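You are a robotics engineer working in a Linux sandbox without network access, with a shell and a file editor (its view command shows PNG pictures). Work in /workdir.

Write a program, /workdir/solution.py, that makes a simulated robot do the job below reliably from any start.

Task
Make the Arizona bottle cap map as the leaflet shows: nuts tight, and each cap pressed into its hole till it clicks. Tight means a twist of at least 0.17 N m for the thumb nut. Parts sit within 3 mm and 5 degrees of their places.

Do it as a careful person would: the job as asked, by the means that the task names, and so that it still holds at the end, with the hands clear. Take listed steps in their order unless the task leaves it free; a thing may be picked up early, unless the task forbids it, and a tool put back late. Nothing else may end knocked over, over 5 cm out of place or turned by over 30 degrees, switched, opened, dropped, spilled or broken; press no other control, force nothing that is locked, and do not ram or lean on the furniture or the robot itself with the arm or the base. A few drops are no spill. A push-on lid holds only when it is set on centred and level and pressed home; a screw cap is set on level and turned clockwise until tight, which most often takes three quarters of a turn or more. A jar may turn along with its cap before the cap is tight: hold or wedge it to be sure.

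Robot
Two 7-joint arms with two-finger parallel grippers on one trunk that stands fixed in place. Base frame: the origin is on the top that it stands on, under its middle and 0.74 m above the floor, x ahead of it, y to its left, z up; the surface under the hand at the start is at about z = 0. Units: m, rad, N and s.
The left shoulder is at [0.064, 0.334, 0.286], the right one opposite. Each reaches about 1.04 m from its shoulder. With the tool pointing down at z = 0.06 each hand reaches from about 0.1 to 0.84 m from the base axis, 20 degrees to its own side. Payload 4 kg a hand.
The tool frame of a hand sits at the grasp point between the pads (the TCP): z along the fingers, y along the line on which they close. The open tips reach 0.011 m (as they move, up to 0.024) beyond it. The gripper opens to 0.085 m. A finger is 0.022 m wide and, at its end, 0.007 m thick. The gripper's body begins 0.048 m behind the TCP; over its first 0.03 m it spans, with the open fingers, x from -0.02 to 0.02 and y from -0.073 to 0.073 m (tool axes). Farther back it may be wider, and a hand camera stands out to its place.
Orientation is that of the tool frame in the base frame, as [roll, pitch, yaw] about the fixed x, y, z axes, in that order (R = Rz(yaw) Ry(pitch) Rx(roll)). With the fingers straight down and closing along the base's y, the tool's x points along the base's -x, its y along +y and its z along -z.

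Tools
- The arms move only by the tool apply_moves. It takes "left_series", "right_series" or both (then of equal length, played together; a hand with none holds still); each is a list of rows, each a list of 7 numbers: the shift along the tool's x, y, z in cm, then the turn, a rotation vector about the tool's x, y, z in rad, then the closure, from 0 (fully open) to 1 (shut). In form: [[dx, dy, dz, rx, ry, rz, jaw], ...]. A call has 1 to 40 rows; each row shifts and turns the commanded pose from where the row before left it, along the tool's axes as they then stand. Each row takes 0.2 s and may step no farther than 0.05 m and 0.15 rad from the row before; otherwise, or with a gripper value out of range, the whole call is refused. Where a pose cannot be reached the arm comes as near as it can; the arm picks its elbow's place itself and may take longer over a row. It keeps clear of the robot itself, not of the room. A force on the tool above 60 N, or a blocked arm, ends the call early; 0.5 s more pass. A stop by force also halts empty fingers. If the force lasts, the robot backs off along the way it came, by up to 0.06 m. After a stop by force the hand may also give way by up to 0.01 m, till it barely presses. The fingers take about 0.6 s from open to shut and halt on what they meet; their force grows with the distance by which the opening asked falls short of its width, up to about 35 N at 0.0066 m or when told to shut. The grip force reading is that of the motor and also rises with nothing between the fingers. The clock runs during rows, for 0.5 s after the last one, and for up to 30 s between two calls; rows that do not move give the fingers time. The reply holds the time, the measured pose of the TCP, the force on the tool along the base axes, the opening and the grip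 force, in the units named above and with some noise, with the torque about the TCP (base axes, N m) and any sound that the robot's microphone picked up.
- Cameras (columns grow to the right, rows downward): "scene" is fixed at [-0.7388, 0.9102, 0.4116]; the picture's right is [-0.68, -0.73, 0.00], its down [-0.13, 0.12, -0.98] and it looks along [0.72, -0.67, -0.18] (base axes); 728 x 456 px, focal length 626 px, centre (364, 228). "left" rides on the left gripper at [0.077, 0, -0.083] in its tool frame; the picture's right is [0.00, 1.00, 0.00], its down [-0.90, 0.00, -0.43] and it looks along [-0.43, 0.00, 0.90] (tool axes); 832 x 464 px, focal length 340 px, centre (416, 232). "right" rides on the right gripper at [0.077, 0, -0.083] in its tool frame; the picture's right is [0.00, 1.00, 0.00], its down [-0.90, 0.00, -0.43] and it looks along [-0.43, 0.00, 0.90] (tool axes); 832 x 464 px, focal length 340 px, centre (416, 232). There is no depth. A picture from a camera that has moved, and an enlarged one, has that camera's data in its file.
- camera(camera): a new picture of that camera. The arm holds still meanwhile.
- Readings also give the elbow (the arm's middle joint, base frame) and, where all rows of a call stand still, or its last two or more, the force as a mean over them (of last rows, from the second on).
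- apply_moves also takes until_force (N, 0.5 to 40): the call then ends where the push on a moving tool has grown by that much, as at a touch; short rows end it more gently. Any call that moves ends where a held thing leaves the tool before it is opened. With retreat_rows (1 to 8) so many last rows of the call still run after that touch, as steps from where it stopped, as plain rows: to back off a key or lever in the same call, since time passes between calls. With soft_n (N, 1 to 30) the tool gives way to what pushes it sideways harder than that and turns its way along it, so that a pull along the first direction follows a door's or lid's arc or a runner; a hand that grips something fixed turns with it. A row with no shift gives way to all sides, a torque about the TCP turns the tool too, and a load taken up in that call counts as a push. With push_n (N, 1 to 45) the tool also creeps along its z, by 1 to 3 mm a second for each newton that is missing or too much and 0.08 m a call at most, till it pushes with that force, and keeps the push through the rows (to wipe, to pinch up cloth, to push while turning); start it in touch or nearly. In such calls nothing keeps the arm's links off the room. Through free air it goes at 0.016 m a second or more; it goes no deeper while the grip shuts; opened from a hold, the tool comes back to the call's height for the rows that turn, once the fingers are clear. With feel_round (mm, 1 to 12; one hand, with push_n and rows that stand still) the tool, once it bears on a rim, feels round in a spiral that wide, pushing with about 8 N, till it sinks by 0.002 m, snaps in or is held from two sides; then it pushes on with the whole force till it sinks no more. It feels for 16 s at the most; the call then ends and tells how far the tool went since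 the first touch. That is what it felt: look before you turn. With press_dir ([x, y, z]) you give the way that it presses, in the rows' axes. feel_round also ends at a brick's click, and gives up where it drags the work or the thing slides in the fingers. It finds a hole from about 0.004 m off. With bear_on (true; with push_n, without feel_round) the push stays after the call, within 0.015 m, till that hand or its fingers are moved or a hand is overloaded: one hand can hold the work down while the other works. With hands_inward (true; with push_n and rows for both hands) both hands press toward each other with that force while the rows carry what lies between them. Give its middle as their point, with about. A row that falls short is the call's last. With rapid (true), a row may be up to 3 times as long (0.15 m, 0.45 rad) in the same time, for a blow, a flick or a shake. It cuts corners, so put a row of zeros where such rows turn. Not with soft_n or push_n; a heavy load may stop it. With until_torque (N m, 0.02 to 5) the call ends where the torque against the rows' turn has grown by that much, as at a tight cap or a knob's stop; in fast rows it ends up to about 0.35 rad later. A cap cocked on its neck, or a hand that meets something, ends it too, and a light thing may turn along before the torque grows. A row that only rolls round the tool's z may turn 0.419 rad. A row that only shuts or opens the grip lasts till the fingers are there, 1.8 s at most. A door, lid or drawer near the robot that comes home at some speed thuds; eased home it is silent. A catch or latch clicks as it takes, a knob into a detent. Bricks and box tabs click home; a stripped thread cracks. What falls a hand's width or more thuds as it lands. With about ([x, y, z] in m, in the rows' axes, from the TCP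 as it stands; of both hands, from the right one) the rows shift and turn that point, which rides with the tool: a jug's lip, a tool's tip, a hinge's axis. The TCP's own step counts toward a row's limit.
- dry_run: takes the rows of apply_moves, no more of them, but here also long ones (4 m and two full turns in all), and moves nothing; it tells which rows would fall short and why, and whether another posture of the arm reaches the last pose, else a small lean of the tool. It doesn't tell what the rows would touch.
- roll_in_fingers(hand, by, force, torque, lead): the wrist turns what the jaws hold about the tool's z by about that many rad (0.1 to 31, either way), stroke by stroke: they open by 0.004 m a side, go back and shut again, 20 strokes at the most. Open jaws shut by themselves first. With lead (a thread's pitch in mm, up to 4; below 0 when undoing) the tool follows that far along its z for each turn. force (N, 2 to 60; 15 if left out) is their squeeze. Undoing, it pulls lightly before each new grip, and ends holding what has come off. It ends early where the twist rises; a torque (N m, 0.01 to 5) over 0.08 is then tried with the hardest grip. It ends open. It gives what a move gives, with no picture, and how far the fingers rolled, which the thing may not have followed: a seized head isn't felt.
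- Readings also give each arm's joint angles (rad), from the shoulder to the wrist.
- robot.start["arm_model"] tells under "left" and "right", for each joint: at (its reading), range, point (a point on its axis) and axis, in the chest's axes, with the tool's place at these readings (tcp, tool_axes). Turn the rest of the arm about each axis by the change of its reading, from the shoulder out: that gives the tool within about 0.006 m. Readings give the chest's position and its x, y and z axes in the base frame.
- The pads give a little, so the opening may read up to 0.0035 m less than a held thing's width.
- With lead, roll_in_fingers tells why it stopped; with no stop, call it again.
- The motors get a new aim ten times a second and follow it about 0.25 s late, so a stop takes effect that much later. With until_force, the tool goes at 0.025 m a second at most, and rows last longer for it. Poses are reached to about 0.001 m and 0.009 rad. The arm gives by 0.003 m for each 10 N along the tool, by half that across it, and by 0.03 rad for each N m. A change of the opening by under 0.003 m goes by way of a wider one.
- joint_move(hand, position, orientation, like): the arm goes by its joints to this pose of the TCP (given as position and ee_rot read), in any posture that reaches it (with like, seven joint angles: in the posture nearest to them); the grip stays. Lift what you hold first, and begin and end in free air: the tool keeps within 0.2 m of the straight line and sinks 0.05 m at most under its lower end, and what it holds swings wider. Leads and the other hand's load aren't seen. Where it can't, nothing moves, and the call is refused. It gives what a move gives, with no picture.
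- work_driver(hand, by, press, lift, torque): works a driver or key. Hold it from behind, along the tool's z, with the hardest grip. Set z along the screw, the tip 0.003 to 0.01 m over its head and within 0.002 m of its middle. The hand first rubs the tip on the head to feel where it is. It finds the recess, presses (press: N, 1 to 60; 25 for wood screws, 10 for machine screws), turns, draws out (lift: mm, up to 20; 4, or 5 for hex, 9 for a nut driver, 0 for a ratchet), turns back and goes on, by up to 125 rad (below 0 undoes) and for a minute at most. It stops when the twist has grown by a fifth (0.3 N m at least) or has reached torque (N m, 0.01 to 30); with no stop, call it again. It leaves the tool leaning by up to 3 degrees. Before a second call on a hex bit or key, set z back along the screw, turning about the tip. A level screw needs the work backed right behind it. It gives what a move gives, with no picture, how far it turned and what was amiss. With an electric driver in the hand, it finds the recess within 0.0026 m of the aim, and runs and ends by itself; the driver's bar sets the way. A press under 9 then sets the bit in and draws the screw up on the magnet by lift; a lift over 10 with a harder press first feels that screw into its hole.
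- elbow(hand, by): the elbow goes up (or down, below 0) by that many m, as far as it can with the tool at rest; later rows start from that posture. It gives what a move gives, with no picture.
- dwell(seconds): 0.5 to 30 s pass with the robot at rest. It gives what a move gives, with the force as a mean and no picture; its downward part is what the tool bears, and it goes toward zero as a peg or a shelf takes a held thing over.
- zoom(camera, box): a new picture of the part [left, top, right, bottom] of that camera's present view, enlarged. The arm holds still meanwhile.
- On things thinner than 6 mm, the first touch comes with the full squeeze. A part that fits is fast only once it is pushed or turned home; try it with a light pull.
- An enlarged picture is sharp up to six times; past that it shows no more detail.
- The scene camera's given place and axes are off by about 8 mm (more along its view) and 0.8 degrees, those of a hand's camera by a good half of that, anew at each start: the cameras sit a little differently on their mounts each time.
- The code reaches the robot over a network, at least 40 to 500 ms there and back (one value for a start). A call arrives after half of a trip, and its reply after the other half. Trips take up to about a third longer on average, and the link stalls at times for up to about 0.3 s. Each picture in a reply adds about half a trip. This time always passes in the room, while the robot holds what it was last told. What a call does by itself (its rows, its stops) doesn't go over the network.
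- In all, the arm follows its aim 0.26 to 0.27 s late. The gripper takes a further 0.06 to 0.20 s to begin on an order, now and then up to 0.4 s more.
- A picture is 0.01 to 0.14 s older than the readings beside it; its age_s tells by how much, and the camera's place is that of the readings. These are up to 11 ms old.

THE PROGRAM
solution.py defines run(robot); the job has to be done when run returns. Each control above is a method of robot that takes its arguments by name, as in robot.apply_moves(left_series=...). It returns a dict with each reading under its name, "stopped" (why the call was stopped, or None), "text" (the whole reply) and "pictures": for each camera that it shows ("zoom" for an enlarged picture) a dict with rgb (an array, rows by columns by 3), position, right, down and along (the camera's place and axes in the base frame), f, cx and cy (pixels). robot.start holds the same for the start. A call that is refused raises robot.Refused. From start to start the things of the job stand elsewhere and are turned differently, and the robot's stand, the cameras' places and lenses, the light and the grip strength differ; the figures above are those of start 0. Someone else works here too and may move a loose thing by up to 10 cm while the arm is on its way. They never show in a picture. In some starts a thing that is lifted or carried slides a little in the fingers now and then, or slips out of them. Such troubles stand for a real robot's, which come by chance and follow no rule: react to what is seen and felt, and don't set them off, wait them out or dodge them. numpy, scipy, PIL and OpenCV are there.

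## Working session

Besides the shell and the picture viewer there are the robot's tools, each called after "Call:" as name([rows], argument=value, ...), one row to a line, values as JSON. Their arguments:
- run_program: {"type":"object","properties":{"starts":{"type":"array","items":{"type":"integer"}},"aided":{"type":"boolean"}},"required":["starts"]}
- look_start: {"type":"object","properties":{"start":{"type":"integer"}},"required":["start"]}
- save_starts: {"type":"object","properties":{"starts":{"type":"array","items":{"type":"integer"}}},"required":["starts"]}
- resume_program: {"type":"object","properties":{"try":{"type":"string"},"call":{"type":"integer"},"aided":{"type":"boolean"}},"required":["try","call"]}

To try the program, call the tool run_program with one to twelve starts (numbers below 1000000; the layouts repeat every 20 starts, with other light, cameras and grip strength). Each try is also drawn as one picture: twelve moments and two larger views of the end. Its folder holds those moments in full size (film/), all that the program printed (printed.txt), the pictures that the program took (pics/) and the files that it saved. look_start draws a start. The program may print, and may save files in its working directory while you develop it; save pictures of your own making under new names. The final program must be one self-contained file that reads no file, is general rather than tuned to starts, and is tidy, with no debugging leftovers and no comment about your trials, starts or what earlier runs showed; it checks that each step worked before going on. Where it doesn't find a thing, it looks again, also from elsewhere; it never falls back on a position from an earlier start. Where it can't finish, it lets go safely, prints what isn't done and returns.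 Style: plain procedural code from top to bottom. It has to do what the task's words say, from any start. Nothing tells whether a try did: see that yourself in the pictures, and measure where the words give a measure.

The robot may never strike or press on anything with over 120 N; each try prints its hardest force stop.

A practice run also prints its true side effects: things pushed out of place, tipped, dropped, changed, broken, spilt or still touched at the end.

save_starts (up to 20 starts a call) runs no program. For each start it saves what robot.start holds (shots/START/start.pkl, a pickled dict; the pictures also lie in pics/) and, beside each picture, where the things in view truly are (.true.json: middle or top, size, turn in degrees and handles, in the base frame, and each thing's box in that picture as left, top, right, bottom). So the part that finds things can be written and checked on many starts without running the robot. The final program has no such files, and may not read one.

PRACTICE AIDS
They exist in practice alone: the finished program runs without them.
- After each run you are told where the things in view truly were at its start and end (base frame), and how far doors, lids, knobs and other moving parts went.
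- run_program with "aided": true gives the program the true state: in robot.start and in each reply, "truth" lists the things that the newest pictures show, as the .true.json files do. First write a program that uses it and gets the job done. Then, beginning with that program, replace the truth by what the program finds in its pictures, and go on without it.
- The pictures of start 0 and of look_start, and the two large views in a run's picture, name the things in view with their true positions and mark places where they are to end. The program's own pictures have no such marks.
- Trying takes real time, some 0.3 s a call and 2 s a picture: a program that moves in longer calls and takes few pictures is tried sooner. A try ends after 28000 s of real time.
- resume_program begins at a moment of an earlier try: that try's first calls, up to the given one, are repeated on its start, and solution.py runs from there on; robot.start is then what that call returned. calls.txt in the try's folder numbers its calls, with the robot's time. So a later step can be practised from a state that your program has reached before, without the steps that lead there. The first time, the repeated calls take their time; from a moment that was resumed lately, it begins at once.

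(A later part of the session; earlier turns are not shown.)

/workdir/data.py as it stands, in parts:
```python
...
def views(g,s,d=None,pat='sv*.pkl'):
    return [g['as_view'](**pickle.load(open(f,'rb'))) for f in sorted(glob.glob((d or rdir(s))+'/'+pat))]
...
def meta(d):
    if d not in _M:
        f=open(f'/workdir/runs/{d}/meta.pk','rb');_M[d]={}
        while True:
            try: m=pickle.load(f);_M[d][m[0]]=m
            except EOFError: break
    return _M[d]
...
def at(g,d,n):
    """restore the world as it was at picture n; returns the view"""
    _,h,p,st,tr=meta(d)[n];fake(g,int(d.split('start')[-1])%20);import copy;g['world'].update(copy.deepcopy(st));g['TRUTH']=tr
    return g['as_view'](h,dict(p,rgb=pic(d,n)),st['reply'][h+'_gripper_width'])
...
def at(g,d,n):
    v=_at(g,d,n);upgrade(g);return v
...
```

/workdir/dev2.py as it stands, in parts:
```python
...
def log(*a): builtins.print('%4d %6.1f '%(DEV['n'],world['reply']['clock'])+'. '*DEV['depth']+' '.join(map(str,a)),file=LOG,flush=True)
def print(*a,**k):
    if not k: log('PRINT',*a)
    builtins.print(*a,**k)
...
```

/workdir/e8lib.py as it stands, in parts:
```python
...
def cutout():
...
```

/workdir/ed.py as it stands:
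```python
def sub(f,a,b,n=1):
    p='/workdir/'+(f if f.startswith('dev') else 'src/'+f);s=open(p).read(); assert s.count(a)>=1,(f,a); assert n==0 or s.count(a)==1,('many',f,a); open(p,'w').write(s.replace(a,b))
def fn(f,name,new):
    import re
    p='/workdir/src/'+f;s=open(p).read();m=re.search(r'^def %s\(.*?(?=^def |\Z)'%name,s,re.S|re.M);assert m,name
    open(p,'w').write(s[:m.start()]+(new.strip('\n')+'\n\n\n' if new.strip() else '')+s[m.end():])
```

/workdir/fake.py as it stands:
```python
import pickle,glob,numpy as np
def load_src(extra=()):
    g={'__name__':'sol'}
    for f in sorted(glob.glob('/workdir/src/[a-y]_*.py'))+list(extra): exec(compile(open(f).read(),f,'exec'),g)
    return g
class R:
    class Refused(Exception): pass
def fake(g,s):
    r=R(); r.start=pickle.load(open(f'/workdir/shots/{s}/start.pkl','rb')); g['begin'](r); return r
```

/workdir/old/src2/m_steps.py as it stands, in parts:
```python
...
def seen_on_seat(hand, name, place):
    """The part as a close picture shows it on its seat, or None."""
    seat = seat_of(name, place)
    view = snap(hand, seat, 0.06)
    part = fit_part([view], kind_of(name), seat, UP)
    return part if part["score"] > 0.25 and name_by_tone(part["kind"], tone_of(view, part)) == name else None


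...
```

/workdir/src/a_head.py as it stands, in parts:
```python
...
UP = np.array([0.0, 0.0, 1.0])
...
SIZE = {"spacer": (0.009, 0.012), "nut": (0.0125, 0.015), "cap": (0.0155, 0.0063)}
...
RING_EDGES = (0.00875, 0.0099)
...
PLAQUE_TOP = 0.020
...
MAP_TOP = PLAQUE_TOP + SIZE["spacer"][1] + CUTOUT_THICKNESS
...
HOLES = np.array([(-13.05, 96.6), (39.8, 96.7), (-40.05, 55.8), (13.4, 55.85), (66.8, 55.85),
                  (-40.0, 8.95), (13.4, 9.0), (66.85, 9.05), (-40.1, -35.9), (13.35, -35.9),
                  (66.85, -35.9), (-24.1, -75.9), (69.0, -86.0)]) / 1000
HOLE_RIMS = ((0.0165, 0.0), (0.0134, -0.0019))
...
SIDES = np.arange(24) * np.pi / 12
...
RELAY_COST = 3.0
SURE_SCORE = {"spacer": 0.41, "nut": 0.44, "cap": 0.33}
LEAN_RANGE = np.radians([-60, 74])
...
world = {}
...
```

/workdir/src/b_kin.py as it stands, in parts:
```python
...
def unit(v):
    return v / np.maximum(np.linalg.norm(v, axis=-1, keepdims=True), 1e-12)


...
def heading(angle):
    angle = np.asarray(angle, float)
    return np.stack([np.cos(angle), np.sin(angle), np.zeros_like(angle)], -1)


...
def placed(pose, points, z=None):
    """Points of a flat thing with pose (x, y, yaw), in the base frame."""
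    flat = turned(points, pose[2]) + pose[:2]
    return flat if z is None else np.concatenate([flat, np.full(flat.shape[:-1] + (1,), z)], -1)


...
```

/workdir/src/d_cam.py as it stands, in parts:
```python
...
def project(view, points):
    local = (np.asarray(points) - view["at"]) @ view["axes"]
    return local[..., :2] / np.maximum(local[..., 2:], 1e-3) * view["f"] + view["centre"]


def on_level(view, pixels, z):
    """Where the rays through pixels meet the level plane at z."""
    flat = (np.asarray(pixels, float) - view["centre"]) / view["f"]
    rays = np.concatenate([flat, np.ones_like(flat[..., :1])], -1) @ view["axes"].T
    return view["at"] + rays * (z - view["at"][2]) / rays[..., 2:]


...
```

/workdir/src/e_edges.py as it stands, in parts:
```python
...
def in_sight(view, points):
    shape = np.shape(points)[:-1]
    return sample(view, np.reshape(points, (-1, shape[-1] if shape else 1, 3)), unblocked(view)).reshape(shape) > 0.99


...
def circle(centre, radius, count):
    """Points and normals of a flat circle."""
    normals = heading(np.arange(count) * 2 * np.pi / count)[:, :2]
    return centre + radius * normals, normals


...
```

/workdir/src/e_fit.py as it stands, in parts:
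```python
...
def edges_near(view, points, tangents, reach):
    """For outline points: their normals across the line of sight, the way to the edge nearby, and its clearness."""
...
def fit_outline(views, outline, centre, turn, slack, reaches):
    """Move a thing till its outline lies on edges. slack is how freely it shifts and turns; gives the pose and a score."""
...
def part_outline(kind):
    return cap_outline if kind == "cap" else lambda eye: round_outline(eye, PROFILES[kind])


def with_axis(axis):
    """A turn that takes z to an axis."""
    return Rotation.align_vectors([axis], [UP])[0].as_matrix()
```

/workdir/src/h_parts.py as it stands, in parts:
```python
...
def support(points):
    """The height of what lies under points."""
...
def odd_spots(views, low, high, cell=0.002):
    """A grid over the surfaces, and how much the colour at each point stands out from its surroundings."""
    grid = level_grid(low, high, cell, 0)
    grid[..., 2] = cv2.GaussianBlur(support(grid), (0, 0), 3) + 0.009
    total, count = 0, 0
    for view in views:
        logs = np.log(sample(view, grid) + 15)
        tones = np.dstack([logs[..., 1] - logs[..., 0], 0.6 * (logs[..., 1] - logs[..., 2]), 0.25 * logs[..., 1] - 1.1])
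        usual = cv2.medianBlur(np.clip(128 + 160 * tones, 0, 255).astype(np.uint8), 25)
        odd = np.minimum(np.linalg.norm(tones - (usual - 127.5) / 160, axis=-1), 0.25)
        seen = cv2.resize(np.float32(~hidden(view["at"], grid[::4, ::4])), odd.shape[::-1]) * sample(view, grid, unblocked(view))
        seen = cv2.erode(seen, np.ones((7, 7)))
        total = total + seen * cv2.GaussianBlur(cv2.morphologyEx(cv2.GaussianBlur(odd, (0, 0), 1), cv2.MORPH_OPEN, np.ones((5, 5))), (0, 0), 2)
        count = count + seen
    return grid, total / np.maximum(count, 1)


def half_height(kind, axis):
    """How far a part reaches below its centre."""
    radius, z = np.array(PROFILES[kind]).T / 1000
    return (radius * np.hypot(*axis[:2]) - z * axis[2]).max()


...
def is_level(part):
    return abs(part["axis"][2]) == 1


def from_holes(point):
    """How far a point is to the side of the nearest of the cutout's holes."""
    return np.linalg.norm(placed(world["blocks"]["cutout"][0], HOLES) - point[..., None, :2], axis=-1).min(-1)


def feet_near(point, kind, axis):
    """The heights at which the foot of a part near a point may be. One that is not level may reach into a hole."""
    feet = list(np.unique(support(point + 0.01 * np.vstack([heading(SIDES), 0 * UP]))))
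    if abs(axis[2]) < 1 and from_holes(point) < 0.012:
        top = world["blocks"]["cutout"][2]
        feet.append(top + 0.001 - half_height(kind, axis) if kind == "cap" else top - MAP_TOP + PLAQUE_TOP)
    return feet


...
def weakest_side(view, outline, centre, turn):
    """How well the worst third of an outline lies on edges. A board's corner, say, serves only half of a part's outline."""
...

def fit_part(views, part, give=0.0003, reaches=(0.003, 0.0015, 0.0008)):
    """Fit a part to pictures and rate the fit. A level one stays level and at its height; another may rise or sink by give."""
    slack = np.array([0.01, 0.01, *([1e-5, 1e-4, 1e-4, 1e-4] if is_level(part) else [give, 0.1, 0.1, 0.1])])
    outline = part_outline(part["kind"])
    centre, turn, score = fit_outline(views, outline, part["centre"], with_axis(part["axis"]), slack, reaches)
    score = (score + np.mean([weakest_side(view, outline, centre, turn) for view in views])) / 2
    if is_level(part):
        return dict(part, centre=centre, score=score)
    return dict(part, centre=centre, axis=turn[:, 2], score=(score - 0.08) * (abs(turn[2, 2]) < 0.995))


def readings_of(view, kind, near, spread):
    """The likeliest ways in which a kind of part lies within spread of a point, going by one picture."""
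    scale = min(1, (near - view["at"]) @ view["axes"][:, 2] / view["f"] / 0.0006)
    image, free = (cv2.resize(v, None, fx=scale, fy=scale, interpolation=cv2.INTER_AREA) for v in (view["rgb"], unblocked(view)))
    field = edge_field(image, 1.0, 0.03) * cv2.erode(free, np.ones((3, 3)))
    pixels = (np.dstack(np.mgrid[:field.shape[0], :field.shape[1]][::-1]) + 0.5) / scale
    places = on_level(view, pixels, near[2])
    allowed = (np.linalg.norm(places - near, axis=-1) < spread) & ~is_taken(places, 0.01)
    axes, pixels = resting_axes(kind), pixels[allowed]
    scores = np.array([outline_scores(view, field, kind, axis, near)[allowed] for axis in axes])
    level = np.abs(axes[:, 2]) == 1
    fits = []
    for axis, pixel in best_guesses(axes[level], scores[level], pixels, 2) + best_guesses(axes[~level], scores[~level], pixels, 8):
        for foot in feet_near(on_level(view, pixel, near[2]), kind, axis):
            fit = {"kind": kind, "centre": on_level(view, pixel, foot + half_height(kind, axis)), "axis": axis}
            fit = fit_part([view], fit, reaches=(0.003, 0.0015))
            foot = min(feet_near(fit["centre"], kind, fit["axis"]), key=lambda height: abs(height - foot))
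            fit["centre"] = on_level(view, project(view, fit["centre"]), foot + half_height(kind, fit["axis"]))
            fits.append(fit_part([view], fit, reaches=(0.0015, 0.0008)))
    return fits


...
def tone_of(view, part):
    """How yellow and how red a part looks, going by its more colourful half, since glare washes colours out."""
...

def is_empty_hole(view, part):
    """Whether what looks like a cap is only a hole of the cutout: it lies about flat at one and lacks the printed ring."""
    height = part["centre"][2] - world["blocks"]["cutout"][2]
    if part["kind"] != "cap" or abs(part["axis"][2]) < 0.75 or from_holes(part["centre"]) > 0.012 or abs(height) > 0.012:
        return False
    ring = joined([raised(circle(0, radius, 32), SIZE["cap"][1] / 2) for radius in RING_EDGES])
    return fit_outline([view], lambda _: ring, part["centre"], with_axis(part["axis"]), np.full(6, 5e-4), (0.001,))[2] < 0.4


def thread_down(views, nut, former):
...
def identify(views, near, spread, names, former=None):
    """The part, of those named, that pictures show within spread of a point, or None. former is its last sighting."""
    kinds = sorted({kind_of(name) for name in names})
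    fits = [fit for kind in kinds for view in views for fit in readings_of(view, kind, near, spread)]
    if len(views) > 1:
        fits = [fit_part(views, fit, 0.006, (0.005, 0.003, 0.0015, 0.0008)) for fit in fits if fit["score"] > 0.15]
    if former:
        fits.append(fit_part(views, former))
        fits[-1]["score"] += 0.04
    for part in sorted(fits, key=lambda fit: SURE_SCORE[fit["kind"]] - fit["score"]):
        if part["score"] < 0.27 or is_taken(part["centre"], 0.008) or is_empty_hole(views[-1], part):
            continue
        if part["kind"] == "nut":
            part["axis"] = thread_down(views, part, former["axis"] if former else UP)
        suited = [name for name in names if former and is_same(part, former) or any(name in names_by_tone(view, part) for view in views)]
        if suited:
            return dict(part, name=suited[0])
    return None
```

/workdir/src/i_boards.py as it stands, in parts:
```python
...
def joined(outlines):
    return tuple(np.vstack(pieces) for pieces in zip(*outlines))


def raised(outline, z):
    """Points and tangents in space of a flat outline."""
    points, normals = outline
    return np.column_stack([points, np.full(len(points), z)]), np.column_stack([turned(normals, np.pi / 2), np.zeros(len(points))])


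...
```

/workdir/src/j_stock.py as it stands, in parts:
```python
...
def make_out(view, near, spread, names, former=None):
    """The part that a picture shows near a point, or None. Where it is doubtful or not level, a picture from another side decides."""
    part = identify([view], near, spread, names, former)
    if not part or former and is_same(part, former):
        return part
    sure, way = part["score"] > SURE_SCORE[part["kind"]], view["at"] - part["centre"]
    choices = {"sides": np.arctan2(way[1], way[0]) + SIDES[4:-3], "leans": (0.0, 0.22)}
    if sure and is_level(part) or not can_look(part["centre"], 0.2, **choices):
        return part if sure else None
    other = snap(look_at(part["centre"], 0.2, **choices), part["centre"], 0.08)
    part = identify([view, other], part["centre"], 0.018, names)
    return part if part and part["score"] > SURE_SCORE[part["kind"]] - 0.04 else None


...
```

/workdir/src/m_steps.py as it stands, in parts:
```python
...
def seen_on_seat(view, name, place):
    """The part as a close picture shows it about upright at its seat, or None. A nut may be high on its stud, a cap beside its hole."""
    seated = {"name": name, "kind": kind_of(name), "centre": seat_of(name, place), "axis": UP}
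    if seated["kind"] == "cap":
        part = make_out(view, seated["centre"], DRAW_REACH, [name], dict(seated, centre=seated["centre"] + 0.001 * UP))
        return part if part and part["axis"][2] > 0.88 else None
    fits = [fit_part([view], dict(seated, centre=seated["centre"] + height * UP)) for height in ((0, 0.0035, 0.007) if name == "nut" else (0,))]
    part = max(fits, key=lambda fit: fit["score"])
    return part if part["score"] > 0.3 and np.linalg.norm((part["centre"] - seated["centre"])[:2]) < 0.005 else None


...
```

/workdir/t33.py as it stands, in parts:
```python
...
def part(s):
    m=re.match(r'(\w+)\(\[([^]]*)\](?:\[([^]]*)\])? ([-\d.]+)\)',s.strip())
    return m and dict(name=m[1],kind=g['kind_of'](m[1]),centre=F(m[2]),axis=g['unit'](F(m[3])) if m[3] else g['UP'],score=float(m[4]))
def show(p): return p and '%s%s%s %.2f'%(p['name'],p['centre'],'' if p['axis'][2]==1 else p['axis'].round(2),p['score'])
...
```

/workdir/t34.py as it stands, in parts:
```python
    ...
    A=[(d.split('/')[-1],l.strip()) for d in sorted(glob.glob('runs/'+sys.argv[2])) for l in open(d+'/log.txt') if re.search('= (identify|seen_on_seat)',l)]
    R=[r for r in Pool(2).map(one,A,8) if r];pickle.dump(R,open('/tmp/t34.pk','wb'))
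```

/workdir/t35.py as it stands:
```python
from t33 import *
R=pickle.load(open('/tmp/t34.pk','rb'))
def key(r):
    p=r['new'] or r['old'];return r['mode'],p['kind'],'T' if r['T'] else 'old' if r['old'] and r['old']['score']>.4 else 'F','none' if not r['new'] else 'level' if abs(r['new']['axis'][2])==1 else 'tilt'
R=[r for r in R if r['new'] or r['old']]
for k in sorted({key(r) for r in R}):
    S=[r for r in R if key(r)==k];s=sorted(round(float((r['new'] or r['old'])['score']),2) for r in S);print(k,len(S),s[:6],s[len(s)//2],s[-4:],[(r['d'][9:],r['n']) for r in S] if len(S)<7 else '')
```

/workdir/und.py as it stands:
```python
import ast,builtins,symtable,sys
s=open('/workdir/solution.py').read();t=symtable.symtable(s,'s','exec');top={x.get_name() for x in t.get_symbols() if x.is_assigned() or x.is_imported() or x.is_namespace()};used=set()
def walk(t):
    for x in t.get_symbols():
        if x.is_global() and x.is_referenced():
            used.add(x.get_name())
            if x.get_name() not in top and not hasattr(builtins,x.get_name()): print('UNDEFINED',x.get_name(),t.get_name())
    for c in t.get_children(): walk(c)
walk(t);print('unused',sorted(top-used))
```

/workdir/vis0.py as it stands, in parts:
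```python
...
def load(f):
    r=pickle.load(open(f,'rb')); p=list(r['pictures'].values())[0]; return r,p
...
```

```bash
cd /workdir; cat > /tmp/e.py <<'E'
from ed import *
fn('h_parts.py','fit_part','''def fit_part(views, part, give=0.0003, reaches=(0.003, 0.0015, 0.0008)):
    """Fit a part to pictures and rate the fit. Its height has some give, though one picture alone does not change it."""
    outline, slack = part_outline(part["kind"]), np.array([0.01, 0.01, give, *[1e-4 if is_level(part) else 0.1] * 3])
    centre, turn, score = fit_outline(views, outline, part["centre"], with_axis(part["axis"]), slack, reaches)
    score = (score + np.mean([weakest_side(view, outline, centre, turn) for view in views])) / 2
    if len(views) == 1:
        centre = on_level(views[0], project(views[0], centre), part["centre"][2])
    if abs(turn[2, 2]) > 0.995:
        return dict(part, centre=centre, axis=np.sign(turn[2, 2]) * UP, score=score)
    return dict(part, centre=centre, axis=turn[:, 2], score=score - 0.08)


def grounded(view, part, most=np.inf):
    """The part moved along the line of sight onto the nearest thing that may bear it, where that is at most so far."""
    heights = resting_heights(part["centre"], part["kind"], part["axis"])
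    height = min(heights, key=lambda height: abs(height - part["centre"][2]))
    return dict(part, centre=on_level(view, project(view, part["centre"]), height)) if abs(height - part["centre"][2]) < most else part
''')
fn('h_parts.py','feet_near','''def resting_heights(point, kind, axis):
    """The heights at which the centre of a part near a point may be: on what lies there, or in a hole of the cutout."""
    heights = list(np.unique(support(point + 0.01 * np.vstack([heading(SIDES), 0 * UP]))) + half_height(kind, axis))
    if from_holes(point) < 0.012:
        top = world["blocks"]["cutout"][2]
        heights.append(top + 0.001 if kind == "cap" else top - MAP_TOP + PLAQUE_TOP + half_height(kind, axis))
    return heights
''')
sub('h_parts.py','''        for foot in feet_near(on_level(view, pixel, near[2]), kind, axis):
            fit = {"kind": kind, "centre": on_level(view, pixel, foot + half_height(kind, axis)), "axis": axis}
            fit = fit_part([view], fit, reaches=(0.003, 0.0015))
            foot = min(feet_near(fit["centre"], kind, fit["axis"]), key=lambda height: abs(height - foot))
            fit["centre"] = on_level(view, project(view, fit["centre"]), foot + half_height(kind, fit["axis"]))
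            fits.append(fit_part([view], fit, reaches=(0.0015, 0.0008)))
''','''        for height in resting_heights(on_level(view, pixel, near[2]), kind, axis):
            fit = fit_part([view], {"kind": kind, "centre": on_level(view, pixel, height), "axis": axis}, reaches=(0.003, 0.0015))
            fits.append(fit_part([view], grounded(view, fit), reaches=(0.0015, 0.0008)))
''')
sub('h_parts.py','''for fit in fits if fit["score"] > 0.15]
''','''for fit in fits if fit["score"] > 0.12]
        fits = [grounded(views[-1], fit, 0.002 * is_level(fit)) for fit in fits]
''')
sub('h_parts.py','part["score"] < 0.27 or','part["score"] < 0.25 or')
sub('a_head.py','SURE_SCORE = {"spacer": 0.41, "nut": 0.44, "cap": 0.33}','SURE_SCORE = {"spacer": 0.37, "nut": 0.39, "cap": 0.34}')
sub('m_steps.py','return part if part["score"] > 0.3 and','return part if part["score"] > 0.25 and')
E
./py /tmp/e.py; python3 und.py; time python3 t34.py inspect,again,seat '038_start*'; python3 t35.py; python3 t32.py | tail -20;  python3 t32.py TWO=1 | tail
```

```text
unused ['copy', 'functools']
('again', 'cap', 'T', 'level') 92 [0.36, 0.38, 0.39, 0.39, 0.41, 0.43] 0.54 [0.66, 0.67, 0.67, 0.68] 
('again', 'cap', 'old', 'level') 49 [0.47, 0.49, 0.49, 0.49, 0.49, 0.49] 0.56 [0.64, 0.65, 0.67, 0.68] 
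('again', 'cap', 'old', 'tilt') 2 [0.41, 0.46] 0.46 [0.41, 0.46] [('11', 887), ('11', 919)]
('again', 'nut', 'F', 'tilt') 1 [0.25] 0.25 [0.25] [('6', 466)]
('again', 'nut', 'T', 'level') 39 [0.56, 0.57, 0.57, 0.59, 0.59, 0.6] 0.72 [0.79, 0.8, 0.8, 0.81] 
('again', 'nut', 'T', 'tilt') 1 [0.56] 0.56 [0.56] [('6', 472)]
('again', 'spacer', 'F', 'none') 4 [0.27, 0.3, 0.35, 0.36] 0.35 [0.27, 0.3, 0.35, 0.36] [('11', 157), ('13', 42), ('14', 47), ('18', 38)]
('again', 'spacer', 'T', 'level') 38 [0.44, 0.45, 0.46, 0.47, 0.48, 0.49] 0.54 [0.63, 0.64, 0.65, 0.67] 
('inspect', 'cap', 'T', 'level') 1 [0.47] 0.47 [0.47] [('14', 851)]
('inspect', 'nut', 'F', 'none') 6 [0.28, 0.29, 0.3, 0.32, 0.35, 0.38] 0.32 [0.3, 0.32, 0.35, 0.38] [('14', 39), ('6', 419), ('6', 424), ('6', 427), ('6', 433), ('6', 464)]
('inspect', 'nut', 'F', 'tilt') 3 [0.25, 0.26, 0.28] 0.26 [0.25, 0.26, 0.28] [('19', 37), ('6', 415), ('6', 443)]
('inspect', 'nut', 'T', 'level') 35 [0.47, 0.48, 0.5, 0.6, 0.63, 0.64] 0.73 [0.78, 0.79, 0.79, 0.79] 
('inspect', 'nut', 'T', 'tilt') 1 [0.57] 0.57 [0.57] [('6', 469)]
('inspect', 'spacer', 'F', 'none') 15 [0.28, 0.28, 0.29, 0.3, 0.3, 0.31] 0.32 [0.33, 0.33, 0.34, 0.35] 
('inspect', 'spacer', 'F', 'tilt') 5 [0.25, 0.25, 0.26, 0.27, 0.27] 0.26 [0.25, 0.26, 0.27, 0.27] [('11', 154), ('7', 47), ('7', 48), ('7', 49), ('7', 50)]
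('inspect', 'spacer', 'T', 'level') 34 [0.42, 0.42, 0.43, 0.44, 0.44, 0.45] 0.49 [0.54, 0.54, 0.55, 0.56] 
('inspect', 'spacer', 'T', 'tilt') 1 [0.36] 0.36 [0.36] [('10', 40)]
('seat', 'cap', 'F', 'tilt') 2 [0.3, 0.32] 0.32 [0.3, 0.32] [('14', 846), ('14', 850)]
('seat', 'cap', 'T', 'level') 87 [0.35, 0.39, 0.44, 0.46, 0.47, 0.47] 0.57 [0.7, 0.7, 0.7, 0.73] 
('seat', 'cap', 'T', 'tilt') 81 [0.46, 0.47, 0.47, 0.47, 0.47, 0.48] 0.58 [0.61, 0.61, 0.61, 0.62] 
('seat', 'cap', 'old', 'level') 50 [0.48, 0.49, 0.5, 0.51, 0.54, 0.55] 0.6 [0.68, 0.68, 0.68, 0.69] 
('seat', 'cap', 'old', 'tilt') 1 [0.58] 0.58 [0.58] [('6', 791)]
('seat', 'spacer', 'T', 'level') 33 [0.28, 0.33, 0.34, 0.34, 0.34, 0.36] 0.39 [0.44, 0.44, 0.45, 0.45] 
46 cap [2.1 0.8 0. ] tilt 20/37 0.52
47 cap [ 3.9  0.2 -6. ] tilt 25/26 0.53
48 cap [ 3.7  0.5 -6. ] tilt 25/26 0.48
53 cap [14.  7. 14.] tilt 0/21 0.00
54 cap [-0.7 -0.2 -1. ] tilt 34/21 0.50
67 cap [ 3.1 -3.1 -6.9] tilt 180/141 0.25
69 cap [14.  7.  6.] tilt 0/141 0.00
85 nut [ 1.3  5.3 18.4] tilt 31/86 0.34
86 nut [ -1.9 -20.1  16.1] tilt 15/85 0.57
87 nut [ -6.  -12.8  19.3] tilt 82/85 0.45
92 nut [-0.9  2.3  3.5] tilt 44/14 0.30
93 nut [14.  7.  6.] tilt 0/14 0.00
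98 cap [0.8 0.6 0. ] tilt 50/17 0.51
99 cap [ 2.  -0.8  0. ] tilt 57/17 0.48
102 cap [1.7 0.1 0. ] tilt 43/16 0.46
107 cap [-1.8 -0.2  2.1] tilt 0/16 0.35
cap rms [0.76 0.7  1.04] score [0.35 0.43 0.51]
nut rms [0.9  0.77 1.12] score [0.3  0.34 0.54]
spacer rms [0.29 0.48 1.25] score [0.37 0.38 0.47]
22 bad of 81 time 1.01
39 cap [14.  7. 17.] tilt 0/113 0.00
53 cap [3.7 1.2 2.1] tilt 81/21 0.38
85 nut [14.  7. 22.] tilt 0/86 0.00
86 nut [ -2.1 -20.   16.1] tilt 15/85 0.47
87 nut [14.  7. 22.] tilt 0/85 0.00
91 nut [-0.8 -1.5  0.3] tilt 0/14 0.35
cap rms [0.8  0.6  0.63] score [0.3  0.35 0.44]
nut rms [0.79 0.48 0.33] score [0.35 0.39 0.55]
spacer rms [0.35 0.25 1.21] score [0.33 0.33 0.4 ]
6 bad of 59 time 2.50
real	4m41.739s
user	9m12.873s
sys	0m2.717s
```

```bash
cd /workdir; cat > /tmp/v.py <<'E'
from t33 import *
import t33
g=t33.g=load_src();UP=g['UP']
# bare studs and empty holes
S=[];ims=[]
for d in ['038_start%d'%s for s in (4,6,7,9,10,11,13,14,15,18,19)]:
    M=meta(d);ns=sorted(M)
    for n in ns:
        st=M[n][3]
        if 'map' in st and len(st['fitted'])==0 and not st['held'] and M[n][2]['f']>600:
            v=at(g,d,n)
            for pl in range(3):
                c=g['seat_of']('spacer',pl)
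                if np.linalg.norm(g['project'](v,c)-np.array(v['rgb'].shape[1::-1])/2)<150:
                    p=g['fit_part']([v],dict(kind='spacer',centre=c,axis=UP));S.append(p['score'])
print(len(S),np.sort(S)[-8:].round(2))
def holes(a):
    d,n,pl=a;out=[]
    v=at(g,d,n);c=g['seat_of']('red',pl)
    if not g['in_sight'](v,c+.02*g['heading'](g['SIDES'])).all(): return
    p=g['identify']([v],c,.024,['red','white','blue','yellow'],dict(name='red',kind='cap',centre=c+.001*UP,axis=UP))
    return d,n,pl,p
A=[]
for d in ['038_start%d'%s for s in (4,6,7,9,10,11,13,14,15,18,19)]:
    M=meta(d);ns=[n for n in sorted(M) if len(M[n][3]['fitted']) in(4,5,6) and not M[n][3]['held'] and M[n][2]['f']<600 and np.linalg.norm(M[n][2]['position'][:2]-M[n][3]['map'][:2])<.2]
    A+=[(d,n,pl) for n in ns[:2] for pl in(1,3,6,9,12)]
R=[r for r in Pool(2).map(holes,A) if r];print(len(R),[(r[0][9:],r[1],r[2],show(r[3])) for r in R if r[3]])
for n in(846,850): v=at(g,'038_start14',n);print(v['at'])
vs=[at(g,'038_start14',n) for n in(846,850)];print(show(g['identify'](vs,np.array([.369,.105,.04]),.018,['red','white','blue','yellow'])))
E
./py /tmp/v.py
```

```text
47 [0.39 0.39 0.39 0.39 0.4  0.4  0.42 0.43]
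49 [('4', 245, 1, 'red[0.3169 0.06   0.039 ][-0.6  -0.45 -0.66] 0.26'), ('4', 245, 3, 'white[0.2864 0.0839 0.0538][ 0.96 -0.12  0.25] 0.32'), ('4', 245, 6, 'white[0.244  0.0843 0.0522][ 0.96 -0.1  -0.25] 0.31'), ('4', 245, 9, 'red[0.1868 0.0868 0.039 ][-1.   -0.06 -0.  ] 0.29'), ('4', 373, 1, 'red[0.2939 0.0666 0.0502][-0.74  0.33 -0.59] 0.28'), ('4', 373, 3, 'red[0.2558 0.0909 0.053 ][ 0.94 -0.32 -0.11] 0.32'), ('4', 373, 6, 'red[0.2236 0.087  0.039 ][ 0.71 -0.5  -0.49] 0.33'), ('4', 373, 9, 'red[0.1778 0.0892 0.039 ][ 0.59 -0.64 -0.48] 0.38'), ('4', 373, 12, 'red[0.1299 0.0362 0.039 ][ 0.16 -0.94 -0.3 ] 0.38'), ('6', 270, 1, 'red[ 0.4244 -0.028   0.0487][-0.63 -0.25 -0.74] 0.30'), ('6', 270, 3, 'white[ 0.3917 -0.0012  0.0533][ 0.89 -0.14  0.43] 0.30'), ('6', 270, 6, 'red[0.3404 0.0047 0.039 ][-0.97  0.12 -0.23] 0.38'), ('6', 270, 9, 'red[0.2973 0.0091 0.039 ][ 0.9  -0.12 -0.42] 0.31'), ('7', 450, 1, 'red[0.4142 0.0206 0.039 ][ 0.67  0.01 -0.74] 0.39'), ('7', 544, 9, 'red[0.2813 0.0405 0.039 ][ 0.03 -0.75 -0.66] 0.29'), ('9', 222, 3, 'red[0.3519 0.0356 0.049 ][-0.69  0.06 -0.72] 0.37'), ('9', 222, 6, 'red[0.3041 0.0359 0.039 ][-0.97  0.03 -0.23] 0.38'), ('9', 222, 9, 'red[0.2713 0.0354 0.0529][-0.99  0.04 -0.13] 0.33'), ('9', 315, 9, 'red[0.2524 0.0394 0.039 ][ 0.14 -0.65 -0.75] 0.29'), ('10', 269, 3, 'red[0.3879 0.1237 0.039 ][-0.7  -0.16 -0.69] 0.34'), ('10', 269, 6, 'red[0.3431 0.1201 0.039 ][-0.94 -0.13 -0.32] 0.37'), ('10', 269, 9, 'red[0.309  0.117  0.0523][-0.97 -0.06 -0.21] 0.32'), ('11', 356, 1, 'red[0.1454 0.1447 0.0511][ 0.49  0.76 -0.43] 0.35'), ('11', 449, 9, 'red[0.2857 0.138  0.039 ][ 0.08 -0.68 -0.73] 0.35'), ('11', 449, 12, 'red[0.3296 0.1926 0.039 ][ 0.67  0.1  -0.74] 0.34'), ('13', 293, 3, 'white[0.4039 0.0887 0.0534][ 0.91 -0.03  0.42] 0.30'), ('13',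 293, 6, 'red[0.3501 0.0888 0.039 ][-0.89 -0.01 -0.46] 0.33'), ('13', 293, 9, 'white[0.3095 0.0889 0.039 ][ 0.89 -0.   -0.45] 0.30'), ('13', 293, 12, 'red[0.2772 0.0402 0.0538][-0.94 -0.26  0.22] 0.30'), ('14', 271, 1, 'red[0.4687 0.036  0.051 ][0.56 0.33 0.76] 0.27'), ('14', 271, 3, 'red[0.427  0.055  0.0492][-0.72 -0.09 -0.69] 0.37'), ('14', 271, 6, 'red[0.3861 0.0503 0.0511][-0.94 -0.05 -0.32] 0.32'), ('14', 271, 9, 'red[0.3357 0.0447 0.039 ][ 0.86  0.04 -0.5 ] 0.28'), ('15', 279, 1, 'red[ 0.4717 -0.0264  0.0489][-0.45 -0.52 -0.73] 0.26'), ('15', 279, 3, 'red[ 0.4351 -0.0018  0.0492][-0.72  0.04 -0.69] 0.32'), ('15', 279, 6, 'red[0.3858 0.0017 0.039 ][-0.93 -0.05 -0.35] 0.31'), ('15', 279, 9, 'red[0.3436 0.0039 0.039 ][ 0.91 -0.06 -0.4 ] 0.31'), ('18', 234, 1, 'red[0.2429 0.1312 0.039 ][ 0.59  0.75 -0.3 ] 0.33'), ('18', 234, 3, 'red[0.2798 0.1084 0.0514][ 0.79  0.48 -0.37] 0.36'), ('18', 312, 12, 'red[0.4182 0.186  0.0492][ 0.74  0.1  -0.66] 0.29'), ('19', 281, 1, 'red[0.4198 0.0945 0.0486][-0.61 -0.26 -0.75] 0.26'), ('19', 281, 3, 'white[0.3834 0.1161 0.0535][ 0.91 -0.01  0.41] 0.31'), ('19', 281, 6, 'red[0.3294 0.1133 0.039 ][-0.9  -0.04 -0.44] 0.36'), ('19', 281, 9, 'red[0.2858 0.112  0.039 ][-0.97 -0.2  -0.1 ] 0.29')]
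[0.409  0.1675 0.1746]
[0.422  0.1594 0.2587]
None
```

```bash
cd /workdir; cat > /tmp/v.py <<'E'
from t33 import *
import t33,t32
g=t33.g=load_src();globals().update({k:g[k] for k in 'joined raised circle fit_outline with_axis RING_EDGES SIZE UP HOLES HOLE_RIMS placed weakest_side edges_near in_sight'.split()})
def hole(v,c):
    pose,_,top=g['world']['blocks']['cutout'];H=placed(pose,HOLES,top);h=H[np.linalg.norm(H[:,:2]-c[:2],axis=1).argmin()]
    o=lambda _:joined([raised(circle(0,r,48),z) for r,z in HOLE_RIMS])
    c2,turn,s=fit_outline([v],o,h,np.eye(3),np.array([.003,.003,3e-4,1e-5,1e-5,1e-5]),(.002,.001))
    o1=lambda _:raised(circle(0,HOLE_RIMS[1][0],96),HOLE_RIMS[1][1])
    P,T=o1(0);P=P+c2;n,w,cl,st=edges_near(v,P,T,.0008);m=cl*np.exp(-(w/st/2)**2);m[~in_sight(v,P)]=.5
    return round(s,2),round(weakest_side(v,o1,c2,turn),2),np.convolve(np.tile(m,2),np.ones(8)/8,'valid').min().round(2)
E=[]
for d in ['038_start%d'%s for s in (4,6,7,9,10,11,13,14,15,18,19)]:
    M=meta(d);ns=[n for n in sorted(M) if len(M[n][3]['fitted']) in(4,5,6) and np.linalg.norm(M[n][2]['position'][:2]-M[n][3]['map'][:2])<.2]
    for n in ns[:12]:
        v=at(g,d,n)
        for pl in range(13):
            c=g['seat_of']('red',pl)
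            if in_sight(v,c+.02*g['heading'](g['SIDES'])).all() and g['unit'](v['at']-c)[2]>.75 and not g['world']['held']: E.append(hole(v,c))
print(len(E));print(np.percentile(E,[0,2,10,50],axis=0))
for i in t32.IDS:
    c=t32.C[i];v=at(g,c['d'],c['n'])
    if g['from_holes'](np.array(c['c']))<.016: print(i,c['kind'],c['tilt'],hole(v,np.array(c['c'])),end='; ')
S=[]
for d in ['038_start%d'%s for s in (4,6,7,9,10,11,13,14,15,18,19)]:
    M=meta(d);ns=sorted(M)
    for n in ns:
        st=M[n][3]
        if 'map' in st and len(st['fitted'])==0 and not st['held'] and M[n][2]['f']>600:
            v=at(g,d,n)
            for pl in range(3):
                c=g['seat_of']('spacer',pl)
                if np.linalg.norm(g['project'](v,c)-np.array(v['rgb'].shape[1::-1])/2)<150:
                    p=g['fit_part']([v],dict(kind='spacer',centre=c,axis=UP));S.append(p['score'])
print();print(np.sort(S)[-20:].round(2))
E
./py /tmp/v.py | sed 's/np.float64//g; s/np.float32//g'
```

```text
97
[[0.21   0.02   0.    ]
 [0.4492 0.0684 0.0092]
 [0.536  0.282  0.056 ]
 [0.65   0.59   0.32  ]]
38 cap 113 ((0.61), (0.52), (0.12)); 39 cap 113 ((0.56), (0.56), (0.27)); 40 cap 113 ((0.64), (0.43), (0.11)); 41 cap 115 ((0.65), (0.66), (0.14)); 44 cap 37 ((0.47), (0.15), (0.05)); 45 cap 37 ((0.45), (0.22), (0.05)); 46 cap 37 ((0.37), (0.09), (0.04)); 47 cap 26 ((0.44), (0.14), (0.01)); 48 cap 26 ((0.45), (0.16), (0.01)); 52 cap 21 ((0.48), (0.07), (0.02)); 53 cap 21 ((0.43), (0.04), (0.02)); 54 cap 21 ((0.37), (0.11), (0.01)); 55 cap 15 ((0.43), (0.14), (0.02)); 56 cap 15 ((0.4), (0.12), (0.03)); 57 cap 17 ((0.44), (0.09), (0.02)); 85 nut 86 ((0.68), (0.65), (0.32)); 86 nut 85 ((0.51), (0.28), (0.02)); 87 nut 85 ((0.3), (0.03), (0.0)); 97 cap 11 ((0.45), (0.13), (0.02)); 98 cap 17 ((0.43), (0.11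), (0.05)); 99 cap 17 ((0.48), (0.13), (0.04)); 100 cap 16 ((0.39), (0.1), (0.04)); 101 cap 22 ((0.47), (0.2), (0.06)); 102 cap 16 ((0.43), (0.19), (0.06)); 103 cap 17 ((0.41), (0.09), (0.0)); 104 cap 17 ((0.42), (0.14), (0.04)); 105 cap 12 ((0.43), (0.09), (0.01)); 106 cap 17 ((0.43), (0.12), (0.02)); 107 cap 16 ((0.52), (0.2), (0.03)); 108 cap 18 ((0.46), (0.16), (0.05)); 109 cap 21 ((0.42), (0.09), (0.01)); 110 cap 20 ((0.42), (0.09), (0.01)); 111 cap 20 ((0.51), (0.12), (0.03)); 112 cap 20 ((0.45), (0.12), (0.03)); 
[0.11 0.11 0.11 0.13 0.13 0.13 0.14 0.14 0.17 0.34 0.34 0.36 0.39 0.39 0.39 0.39 0.4  0.4  0.42 0.43]
```

```bash
cd /workdir; sed -i 's/return part if part\["score"\] > 0.25 and/return part if part["score"] > 0.23 and/' src/m_steps.py; cat > /tmp/v.py <<'E'
from t33 import *
import t33,itertools
g=t33.g=load_src();UP=g['UP'];cv2.setNumThreads(1)
A=[]
for d in ['038_start%d'%s for s in (4,6,7,9,10,11,13,14,15,18,19)]+['037_start1','037_start2']:
    M=meta(d);ns=[n for n in sorted(M) if 7<=len(M[n][3]['fitted'])<=12 and np.linalg.norm(M[n][2]['position'][:2]-M[n][3]['map'][:2])<.22] if d<'038' or 1 else []
    seen={}
    for n in ns[:40]:
        v=at(g,d,n)
        for pl in range(13):
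            c=g['seat_of']('red',pl)
            if (g['HOLE_COLOURS'][pl],pl) not in g['world']['fitted'] and pl>=8 and g['in_sight'](v,c+.02*g['heading'](g['SIDES'])).all() and g['unit'](v['at']-c)[2]>.75:
                seen.setdefault(pl,[]).append((n,g['unit'](v['at']-c)))
    for pl,L in seen.items():
        P=[(a[0],b[0]) for a,b in itertools.combinations(L,2) if a[1]@b[1]<.93]
        if P: A.append((d,pl,P[len(P)//2]))
def one(a):
    d,pl,ns=a;vs=[at(g,d,n) for n in ns];c=g['seat_of']('red',pl)
    return a,g['identify'](vs[-1:],c,.018,['red','white','blue','yellow']),g['identify'](vs,c,.018,['red','white','blue','yellow'])
R=Pool(2).map(one,A);print(len(R),sorted(round(float(r[1]['score']),2) for r in R if r[1]),[(r[0],show(r[2])) for r in R if r[2]])
E
./py /tmp/v.py
```

```text
18 [0.25, 0.26, 0.32, 0.32, 0.32, 0.33, 0.35, 0.36, 0.4, 0.44, 0.44, 0.51] [(('037_start2', 9, (805, 809)), 'red[0.3419 0.0432 0.0395][ 0.05 -0.85 -0.53] 0.29'), (('037_start2', 11, (805, 809)), 'red[0.3041 0.081  0.0389][-0.14 -0.74 -0.65] 0.28'), (('037_start2', 10, (807, 809)), 'red[ 0.3388 -0.0162  0.0375][ 0.51  0.42 -0.75] 0.30'), (('037_start2', 12, (805, 809)), 'red[ 0.2915 -0.0078  0.0421][-0.14 -0.94 -0.32] 0.26')]
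```

```bash
cd /workdir; cat > /tmp/v.py <<'E'
from t33 import *
import t33,t32,itertools
g=t33.g=load_src();UP=g['UP'];cv2.setNumThreads(1)
A=[]
for d in ['038_start%d'%s for s in (4,6,7,9,10,11,13,14,15,18,19)]+['037_start1','037_start2']:
    M=meta(d);ns=[n for n in sorted(M) if 4<=len(M[n][3]['fitted'])<=12 and np.linalg.norm(M[n][2]['position'][:2]-M[n][3]['map'][:2])<.22]
    L=[]
    for n in ns[:40:2]:
        v=at(g,d,n)
        for pl in range(13):
            c=g['seat_of']('red',pl)
            if (g['HOLE_COLOURS'][pl],pl) not in g['world']['fitted'] and pl>=8 and g['in_sight'](v,c+.02*g['heading'](g['SIDES'])).all() and g['unit'](v['at']-c)[2]>.8: L.append((d,pl,n))
    A+=L[::max(1,len(L)//6)]
def one(a):
    d,pl,n=a;v=at(g,d,n);c=g['seat_of']('red',pl);out=[]
    for names in(['nut'],['red','white','blue','yellow']):
        p=g['identify']([v],c,.018,names)
        if p: out.append((p['kind'],p['score'],abs(p['axis'][2])==1,*g['tone_of'](v,p),g['from_holes'](p['centre'])))
    return out
R=sum(Pool(2).map(one,A),[]);print(len(A))
for k in('nut','cap'):
    X=np.array([r[1:] for r in R if r[0]==k]);print(k,len(X));print(np.percentile(X,[0,10,50,90,100],axis=0).round(3));print(np.sort(np.linalg.norm(X[:,2:4],axis=1))[-6:])
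X=[]
for r in pickle.load(open('/tmp/t34.pk','rb')):
    if r['new'] and r['new']['kind']=='nut' and r['T']: X.append(g['tone_of'](at(g,r['d'],r['n']),r['new']))
print('true nuts',np.percentile(X,[0,5,10,50,90,100],axis=0).T.round(2))
for i in t32.IDS:
    c=t32.C[i];v=at(g,c['d'],c['n'])
    if g['from_holes'](np.array(c['c']))<.016 and c['tilt']>30 or c['kind']=='nut':
        W=g['world'];W['loose']=[];p=g['identify']([v],np.array(c['c']),.01,[c['name'].replace('thumb','nut')])
        if p: print(i,c['kind'],c['tilt'],g['tone_of'](v,p).round(2),end='; ')
E
./py /tmp/v.py | sed 's/np.float64//g; s/np.float32//g'
```

```text
78
nut 78
[[ 0.366  0.    -0.038  0.017  0.001]
 [ 0.398  0.     0.02   0.058  0.002]
 [ 0.468  0.     0.081  0.159  0.005]
 [ 0.591  1.     0.19   0.239  0.011]
 [ 0.679  1.     0.37   0.292  0.014]]
[0.3297 0.3346 0.3414 0.3515 0.4174 0.4273]
cap 60
[[0.251 0.    0.037 0.032 0.001]
 [0.276 0.    0.081 0.131 0.002]
 [0.363 0.    0.173 0.191 0.005]
 [0.417 0.    0.339 0.246 0.01 ]
 [0.46  0.    0.403 0.296 0.014]]
[0.4227 0.4256 0.4288 0.4297 0.4657 0.466 ]
true nuts [[ 0.3   0.42  0.56  0.8   0.95  1.12]
 [-0.01  0.01  0.06  0.19  0.28  0.45]]
0 nut 85 [0.97 0.3 ]; 1 nut 85 [0.97 0.31]; 2 nut 85 [0.98 0.3 ]; 3 nut 85 [0.99 0.35]; 4 nut 85 [1.24 0.48]; 38 cap 113 [0.33 0.2 ]; 39 cap 113 [0.38 0.93]; 40 cap 113 [0.24 1.27]; 41 cap 115 [0.33 1.13]; 44 cap 37 [0.2  0.86]; 45 cap 37 [0.4  1.01]; 46 cap 37 [0.25 1.28]; 76 nut 34 [1.03 0.34]; 85 nut 86 [0.86 0.23]; 86 nut 85 [0.88 0.24]; 87 nut 85 [0.61 0.09]; 88 nut 15 [0.7  0.15]; 89 nut 15 [0.84 0.23]; 90 nut 15 [1.07 0.33]; 91 nut 14 [0.68 0.14]; 92 nut 14 [0.71 0.17]; 94 nut 90 [1.08 0.33]; 95 nut 90 [0.96 0.34]; 96 nut 90 [1.12 0.45]; 
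```

```bash
cd /workdir; cat > /tmp/e.py <<'E'
from ed import *
fn('h_parts.py','is_empty_hole','''def is_empty_hole(view, part):
    """Whether what looks like a nut or a cap is only a hole of the cutout: it lies at one, is drab and shows no printed ring."""
    if part["kind"] == "spacer" or from_holes(part["centre"]) > 0.016 or np.linalg.norm(tone_of(view, part)) > 0.56:
        return False
    if part["kind"] == "nut" or unit(view["at"] - part["centre"]) @ part["axis"] < 0.4:
        return True
    ring = joined([raised(circle(0, radius, 32), SIZE["cap"][1] / 2) for radius in RING_EDGES])
    return fit_outline([view], lambda _: ring, part["centre"], with_axis(part["axis"]), np.full(6, 5e-4), (0.001,))[2] < 0.45
''')
sub('j_stock.py','SURE_SCORE[part["kind"]] - 0.04 else','SURE_SCORE[part["kind"]] - 0.06 else')
E
./py /tmp/e.py; sed -i '/^X=\[\]/,$d' /tmp/v.py; sed -i 's/X=np.array(\[r\[1:\] for r in R if r\[0\]==k\]);print(k,len(X));.*/print(k,[np.round(r[1:],2).tolist() for r in R if r[0]==k])/' /tmp/v.py; ./py /tmp/v.py
cat > /tmp/v2.py <<'E'
from data import *
from collections import Counter
g=load_src()
for d in ['038_start%d'%s for s in (4,6,7,9,10,11,13,14,15,16,18,19)]:
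    M=meta(d);n0=[int(l.split()[0]) for l in open('runs/'+d+'/log.txt') if 'list_caps' in l][0]
    ns=[n for n in sorted(M) if n<=n0];n1=[n for n in sorted(M) if n>n0][0]
    raw=[at(g,d,n) for n in ns];at(g,d,n1);vs=[g['as_view'](v['hand'],v['picture'],v['opening']) for v in raw]
    g['list_caps'](vs);print(d,dict(Counter(p['name'] for p in g['world']['loose'])))
E
./py /tmp/v2.py
```

```text
78
nut []
cap [[0.33, 0.0, 0.07, 0.12, 0.02]]
038_start4 {'red': 4, 'blue': 5, 'white': 1, 'yellow': 3}
038_start6 {'red': 4, 'blue': 5, 'white': 1, 'yellow': 3}
038_start7 {'red': 4, 'blue': 5, 'white': 1, 'yellow': 3}
038_start9 {'red': 4, 'blue': 5, 'white': 1, 'yellow': 3}
038_start10 {'red': 4, 'blue': 5, 'white': 1, 'yellow': 3}
038_start11 {'red': 4, 'blue': 5, 'white': 1, 'yellow': 3}
038_start13 {'red': 4, 'blue': 5, 'white': 1, 'yellow': 3}
038_start14 {'red': 4, 'blue': 5, 'white': 1, 'yellow': 3}
038_start15 {'red': 4, 'blue': 5, 'white': 1, 'yellow': 3}Traceback (most recent call last):
  File "/tmp/v2.py", line 5, in <module>
    M=meta(d);n0=[int(l.split()[0]) for l in open('runs/'+d+'/log.txt') if 'list_caps' in l][0]
                 ~~~~~~~~~~~~~~~~~~~~~~~~~~~~~~~~~~~~~~~~~~~~~~~~~~~~~~~~~~~~~~~~~~~~~~~~~~~^^^
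IndexError: list index out of range
```

```bash
cd /workdir; sed -n '/^def is_empty_hole/,/^def thread_down/p' src/h_parts.py; sed -i 's/(4,6,7,9,10,11,13,14,15,16,18,19)/(18,19)/' /tmp/v2.py; ./py /tmp/v2.py; python3 und.py
```

```text
def is_empty_hole(view, part):
    """Whether what looks like a nut or a cap is only a hole of the cutout: it lies at one, is drab and shows no printed ring."""
    if part["kind"] == "spacer" or from_holes(part["centre"]) > 0.016 or np.linalg.norm(tone_of(view, part)) > 0.56:
        return False
    if part["kind"] == "nut" or unit(view["at"] - part["centre"]) @ part["axis"] < 0.4:
        return True
    ring = joined([raised(circle(0, radius, 32), SIZE["cap"][1] / 2) for radius in RING_EDGES])
    return fit_outline([view], lambda _: ring, part["centre"], with_axis(part["axis"]), np.full(6, 5e-4), (0.001,))[2] < 0.45


def thread_down(views, nut, former):
038_start18 {'red': 4, 'blue': 5, 'white': 1, 'yellow': 3}
038_start19 {'red': 4, 'blue': 5, 'white': 1, 'yellow': 3}
unused ['copy', 'functools']
```

```bash
cd /workdir; cat > t22.py <<'E'
from data import *
import re,time
from multiprocessing import Pool
g=load_src();W=g['world'];UP=g['UP']
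d='038_start9';M=meta(d);ns=sorted(M)
n=[n for n in ns if len(M[n][3]['fitted'])==9][0]
def tryplan(a):
    name,xy,axis=a;place=2
    at(g,d,n);W['random']=np.random.default_rng(0);W['held']=None;t=time.time();kind=g['kind_of'](name);axis=g['unit'](np.array(axis,float))
    c=np.array([*xy,0.]);c[2]=g['resting_heights'](c,kind,axis)[-1]
    W['loose']=[p for p in W['loose'] if p['name']!=name]+[dict(name=name,kind=kind,centre=c,axis=axis)]
    seat=g['seat_of'](name,place);p=g['best_grip'](name,seat,0);part=p['part'];hand=p['hand']
    s=f"{name} {c} {axis.round(2)} {hand} {p['cost']:.2f} {'direct' if p['direct'] else ''} {p['grip']['way']} lean {np.degrees(g['lean_of'](p['tool'])):.0f} t {time.time()-t:.1f} | "
    if np.isinf(p['cost']): return s
    c=(part['centre']-p['tcp'])@p['tool'];T=p['tool'].T@g['with_axis'](part['axis'])
    W['held']=dict(hand=hand,name=name,centre=c,turn=T,balls=[(*c,.017)]);g['forget'](part)
    W['reply'][hand+'_gripper_width']=np.mean(p['grip']['widths']);W['reply'][hand+'_position']=p['tcp']
    try:
        if p['direct']: q=g['plan_put'](seat);return s+f"put {q['cost']:.2f} {q['tcp']}"
        q=g['plan_set_down'](seat);return s+f"down {q['cost']:.2f} {q['tcp']+q['tool']@c} lean {np.degrees(g['lean_of'](q['tool'])):.0f} tilt {np.degrees(np.arccos((q['tool']@T)[2,2])):.0f} t {time.time()-t:.1f}"
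    except g['Trouble'] as e: return s+str(e)
at(g,d,n);print({k:v[0] for k,v in W['blocks'].items()},W['leaflet']);H=g['placed'](W['map'],g['HOLES'])
A=[('white',xy,ax) for xy in ((.3,-.13),(.14,0.),(.46,-.06),(.2,-.3),(.17,.2)) for ax in((0,0,-1),(0,0,1))]
A+=[('white',H[9],ax) for ax in((1,0,-.3),(0,1,.1),(.6,0,.8),(0,.3,.95))]+[('white',H[9]+[.02,.02],(0,0,z)) for z in(1,-1)]
A+=[(k,(.14,0.),ax) for k in('nut','spacer') for ax in((0,0,-1),(1,0,0),(0,1,0))]+[('nut',H[9],(1,0,0))]
print('\n'.join(Pool(2).map(tryplan,A)))
E
time python3 t22.py
```

```text
{'tray': array([ 0.282, -0.258,  0.   ]), 'rest': array([ 0.249,  0.303, -1.501]), 'plaque': array([ 0.2837,  0.0485, -1.5744]), 'cutout': array([ 0.2893,  0.05  , -1.5744])} (array([0.435, 0.043, 0.   ]), 0.215)
white [ 0.3    -0.13    0.0212] [ 0.  0. -1.] left 5.85  side lean -40 t 1.4 | down 7.01 [ 0.515  -0.355   0.0371] lean 74 tilt 66 t 7.9
white [ 0.3    -0.13    0.0212] [0. 0. 1.] left 1.02 direct side lean -22 t 1.4 | put 0.13 [0.3453 0.0851 0.0648]
white [0.14   0.     0.0231] [ 0.  0. -1.] right 6.26  side lean -40 t 2.0 | down 7.77 [ 0.455  -0.34    0.0371] lean 74 tilt 66 t 8.5
white [0.14   0.     0.0231] [0. 0. 1.] right 2.25 direct skirt lean -23 t 1.5 | put 0.10 [0.3454 0.0901 0.0652]
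white [ 0.46   -0.06    0.0031] [ 0.  0. -1.] right inf  side lean 0 t 1.1 | 
white [ 0.46   -0.06    0.0031] [0. 0. 1.] right inf direct side lean 0 t 1.2 | 
white [ 0.2    -0.3     0.0131] [ 0.  0. -1.] right 5.87  side lean -40 t 2.3 | down 7.37 [ 0.455  -0.34    0.0371] lean 74 tilt 66 t 8.9
white [ 0.2    -0.3     0.0131] [0. 0. 1.] left 2.14 direct skirt lean -23 t 1.4 | put 0.10 [0.3453 0.0896 0.0652]
white [0.17   0.2    0.0411] [ 0.  0. -1.] left 5.67  side lean -40 t 2.7 | down 7.66 [ 0.515  -0.355   0.0371] lean 74 tilt 66 t 9.3
white [0.17   0.2    0.0411] [0. 0. 1.] right 2.09 direct skirt lean -23 t 1.4 | put 0.10 [0.3454 0.0901 0.0652]
white [0.2534 0.0368 0.039 ] [ 0.96  0.   -0.29] right 4.97  side lean 0 t 0.8 | down 4.91 [ 0.455 -0.22   0.014] lean 56 tilt 51 t 7.3
white [0.2534 0.0368 0.039 ] [0.  1.  0.1] right 5.84  face lean 0 t 0.7 | down 4.63 [ 0.485 -0.25   0.013] lean 0 tilt 44 t 5.9
white [0.2534 0.0368 0.039 ] [0.6 0.  0.8] right inf direct side lean 0 t 0.6 | 
white [0.2534 0.0368 0.039 ] [0.   0.3  0.95] left 2.73 direct skirt lean -6 t 0.7 | put 0.10 [0.3453 0.0887 0.0655]
white [0.2734 0.0568 0.0411] [0. 0. 1.] left 2.05 direct skirt lean -23 t 1.4 | put 0.10 [0.3453 0.0896 0.0652]
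white [0.2734 0.0568 0.0411] [ 0.  0. -1.] left 5.66  side lean -40 t 2.2 | down 7.31 [ 0.515  -0.355   0.0371] lean 74 tilt 66 t 8.8
nut [0.14   0.     0.0275] [ 0.  0. -1.] right inf  side lean 0 t 2.0 | 
nut [0.14   0.     0.0324] [1. 0. 0.] right inf  side lean 0 t 0.7 | 
nut [0.14   0.     0.0324] [0. 1. 0.] right inf  side lean 0 t 0.5 | 
spacer [0.14  0.    0.026] [ 0.  0. -1.] right inf  side lean 0 t 2.4 | 
spacer [0.14  0.    0.029] [1. 0. 0.] right inf  side lean 0 t 0.7 | 
spacer [0.14  0.    0.029] [0. 1. 0.] right inf  side lean 0 t 0.7 | 
nut [0.2534 0.0368 0.0324] [1. 0. 0.] right inf  side lean 0 t 0.2 | 
real	0m38.306s
user	1m14.388s
sys	0m0.762s
```

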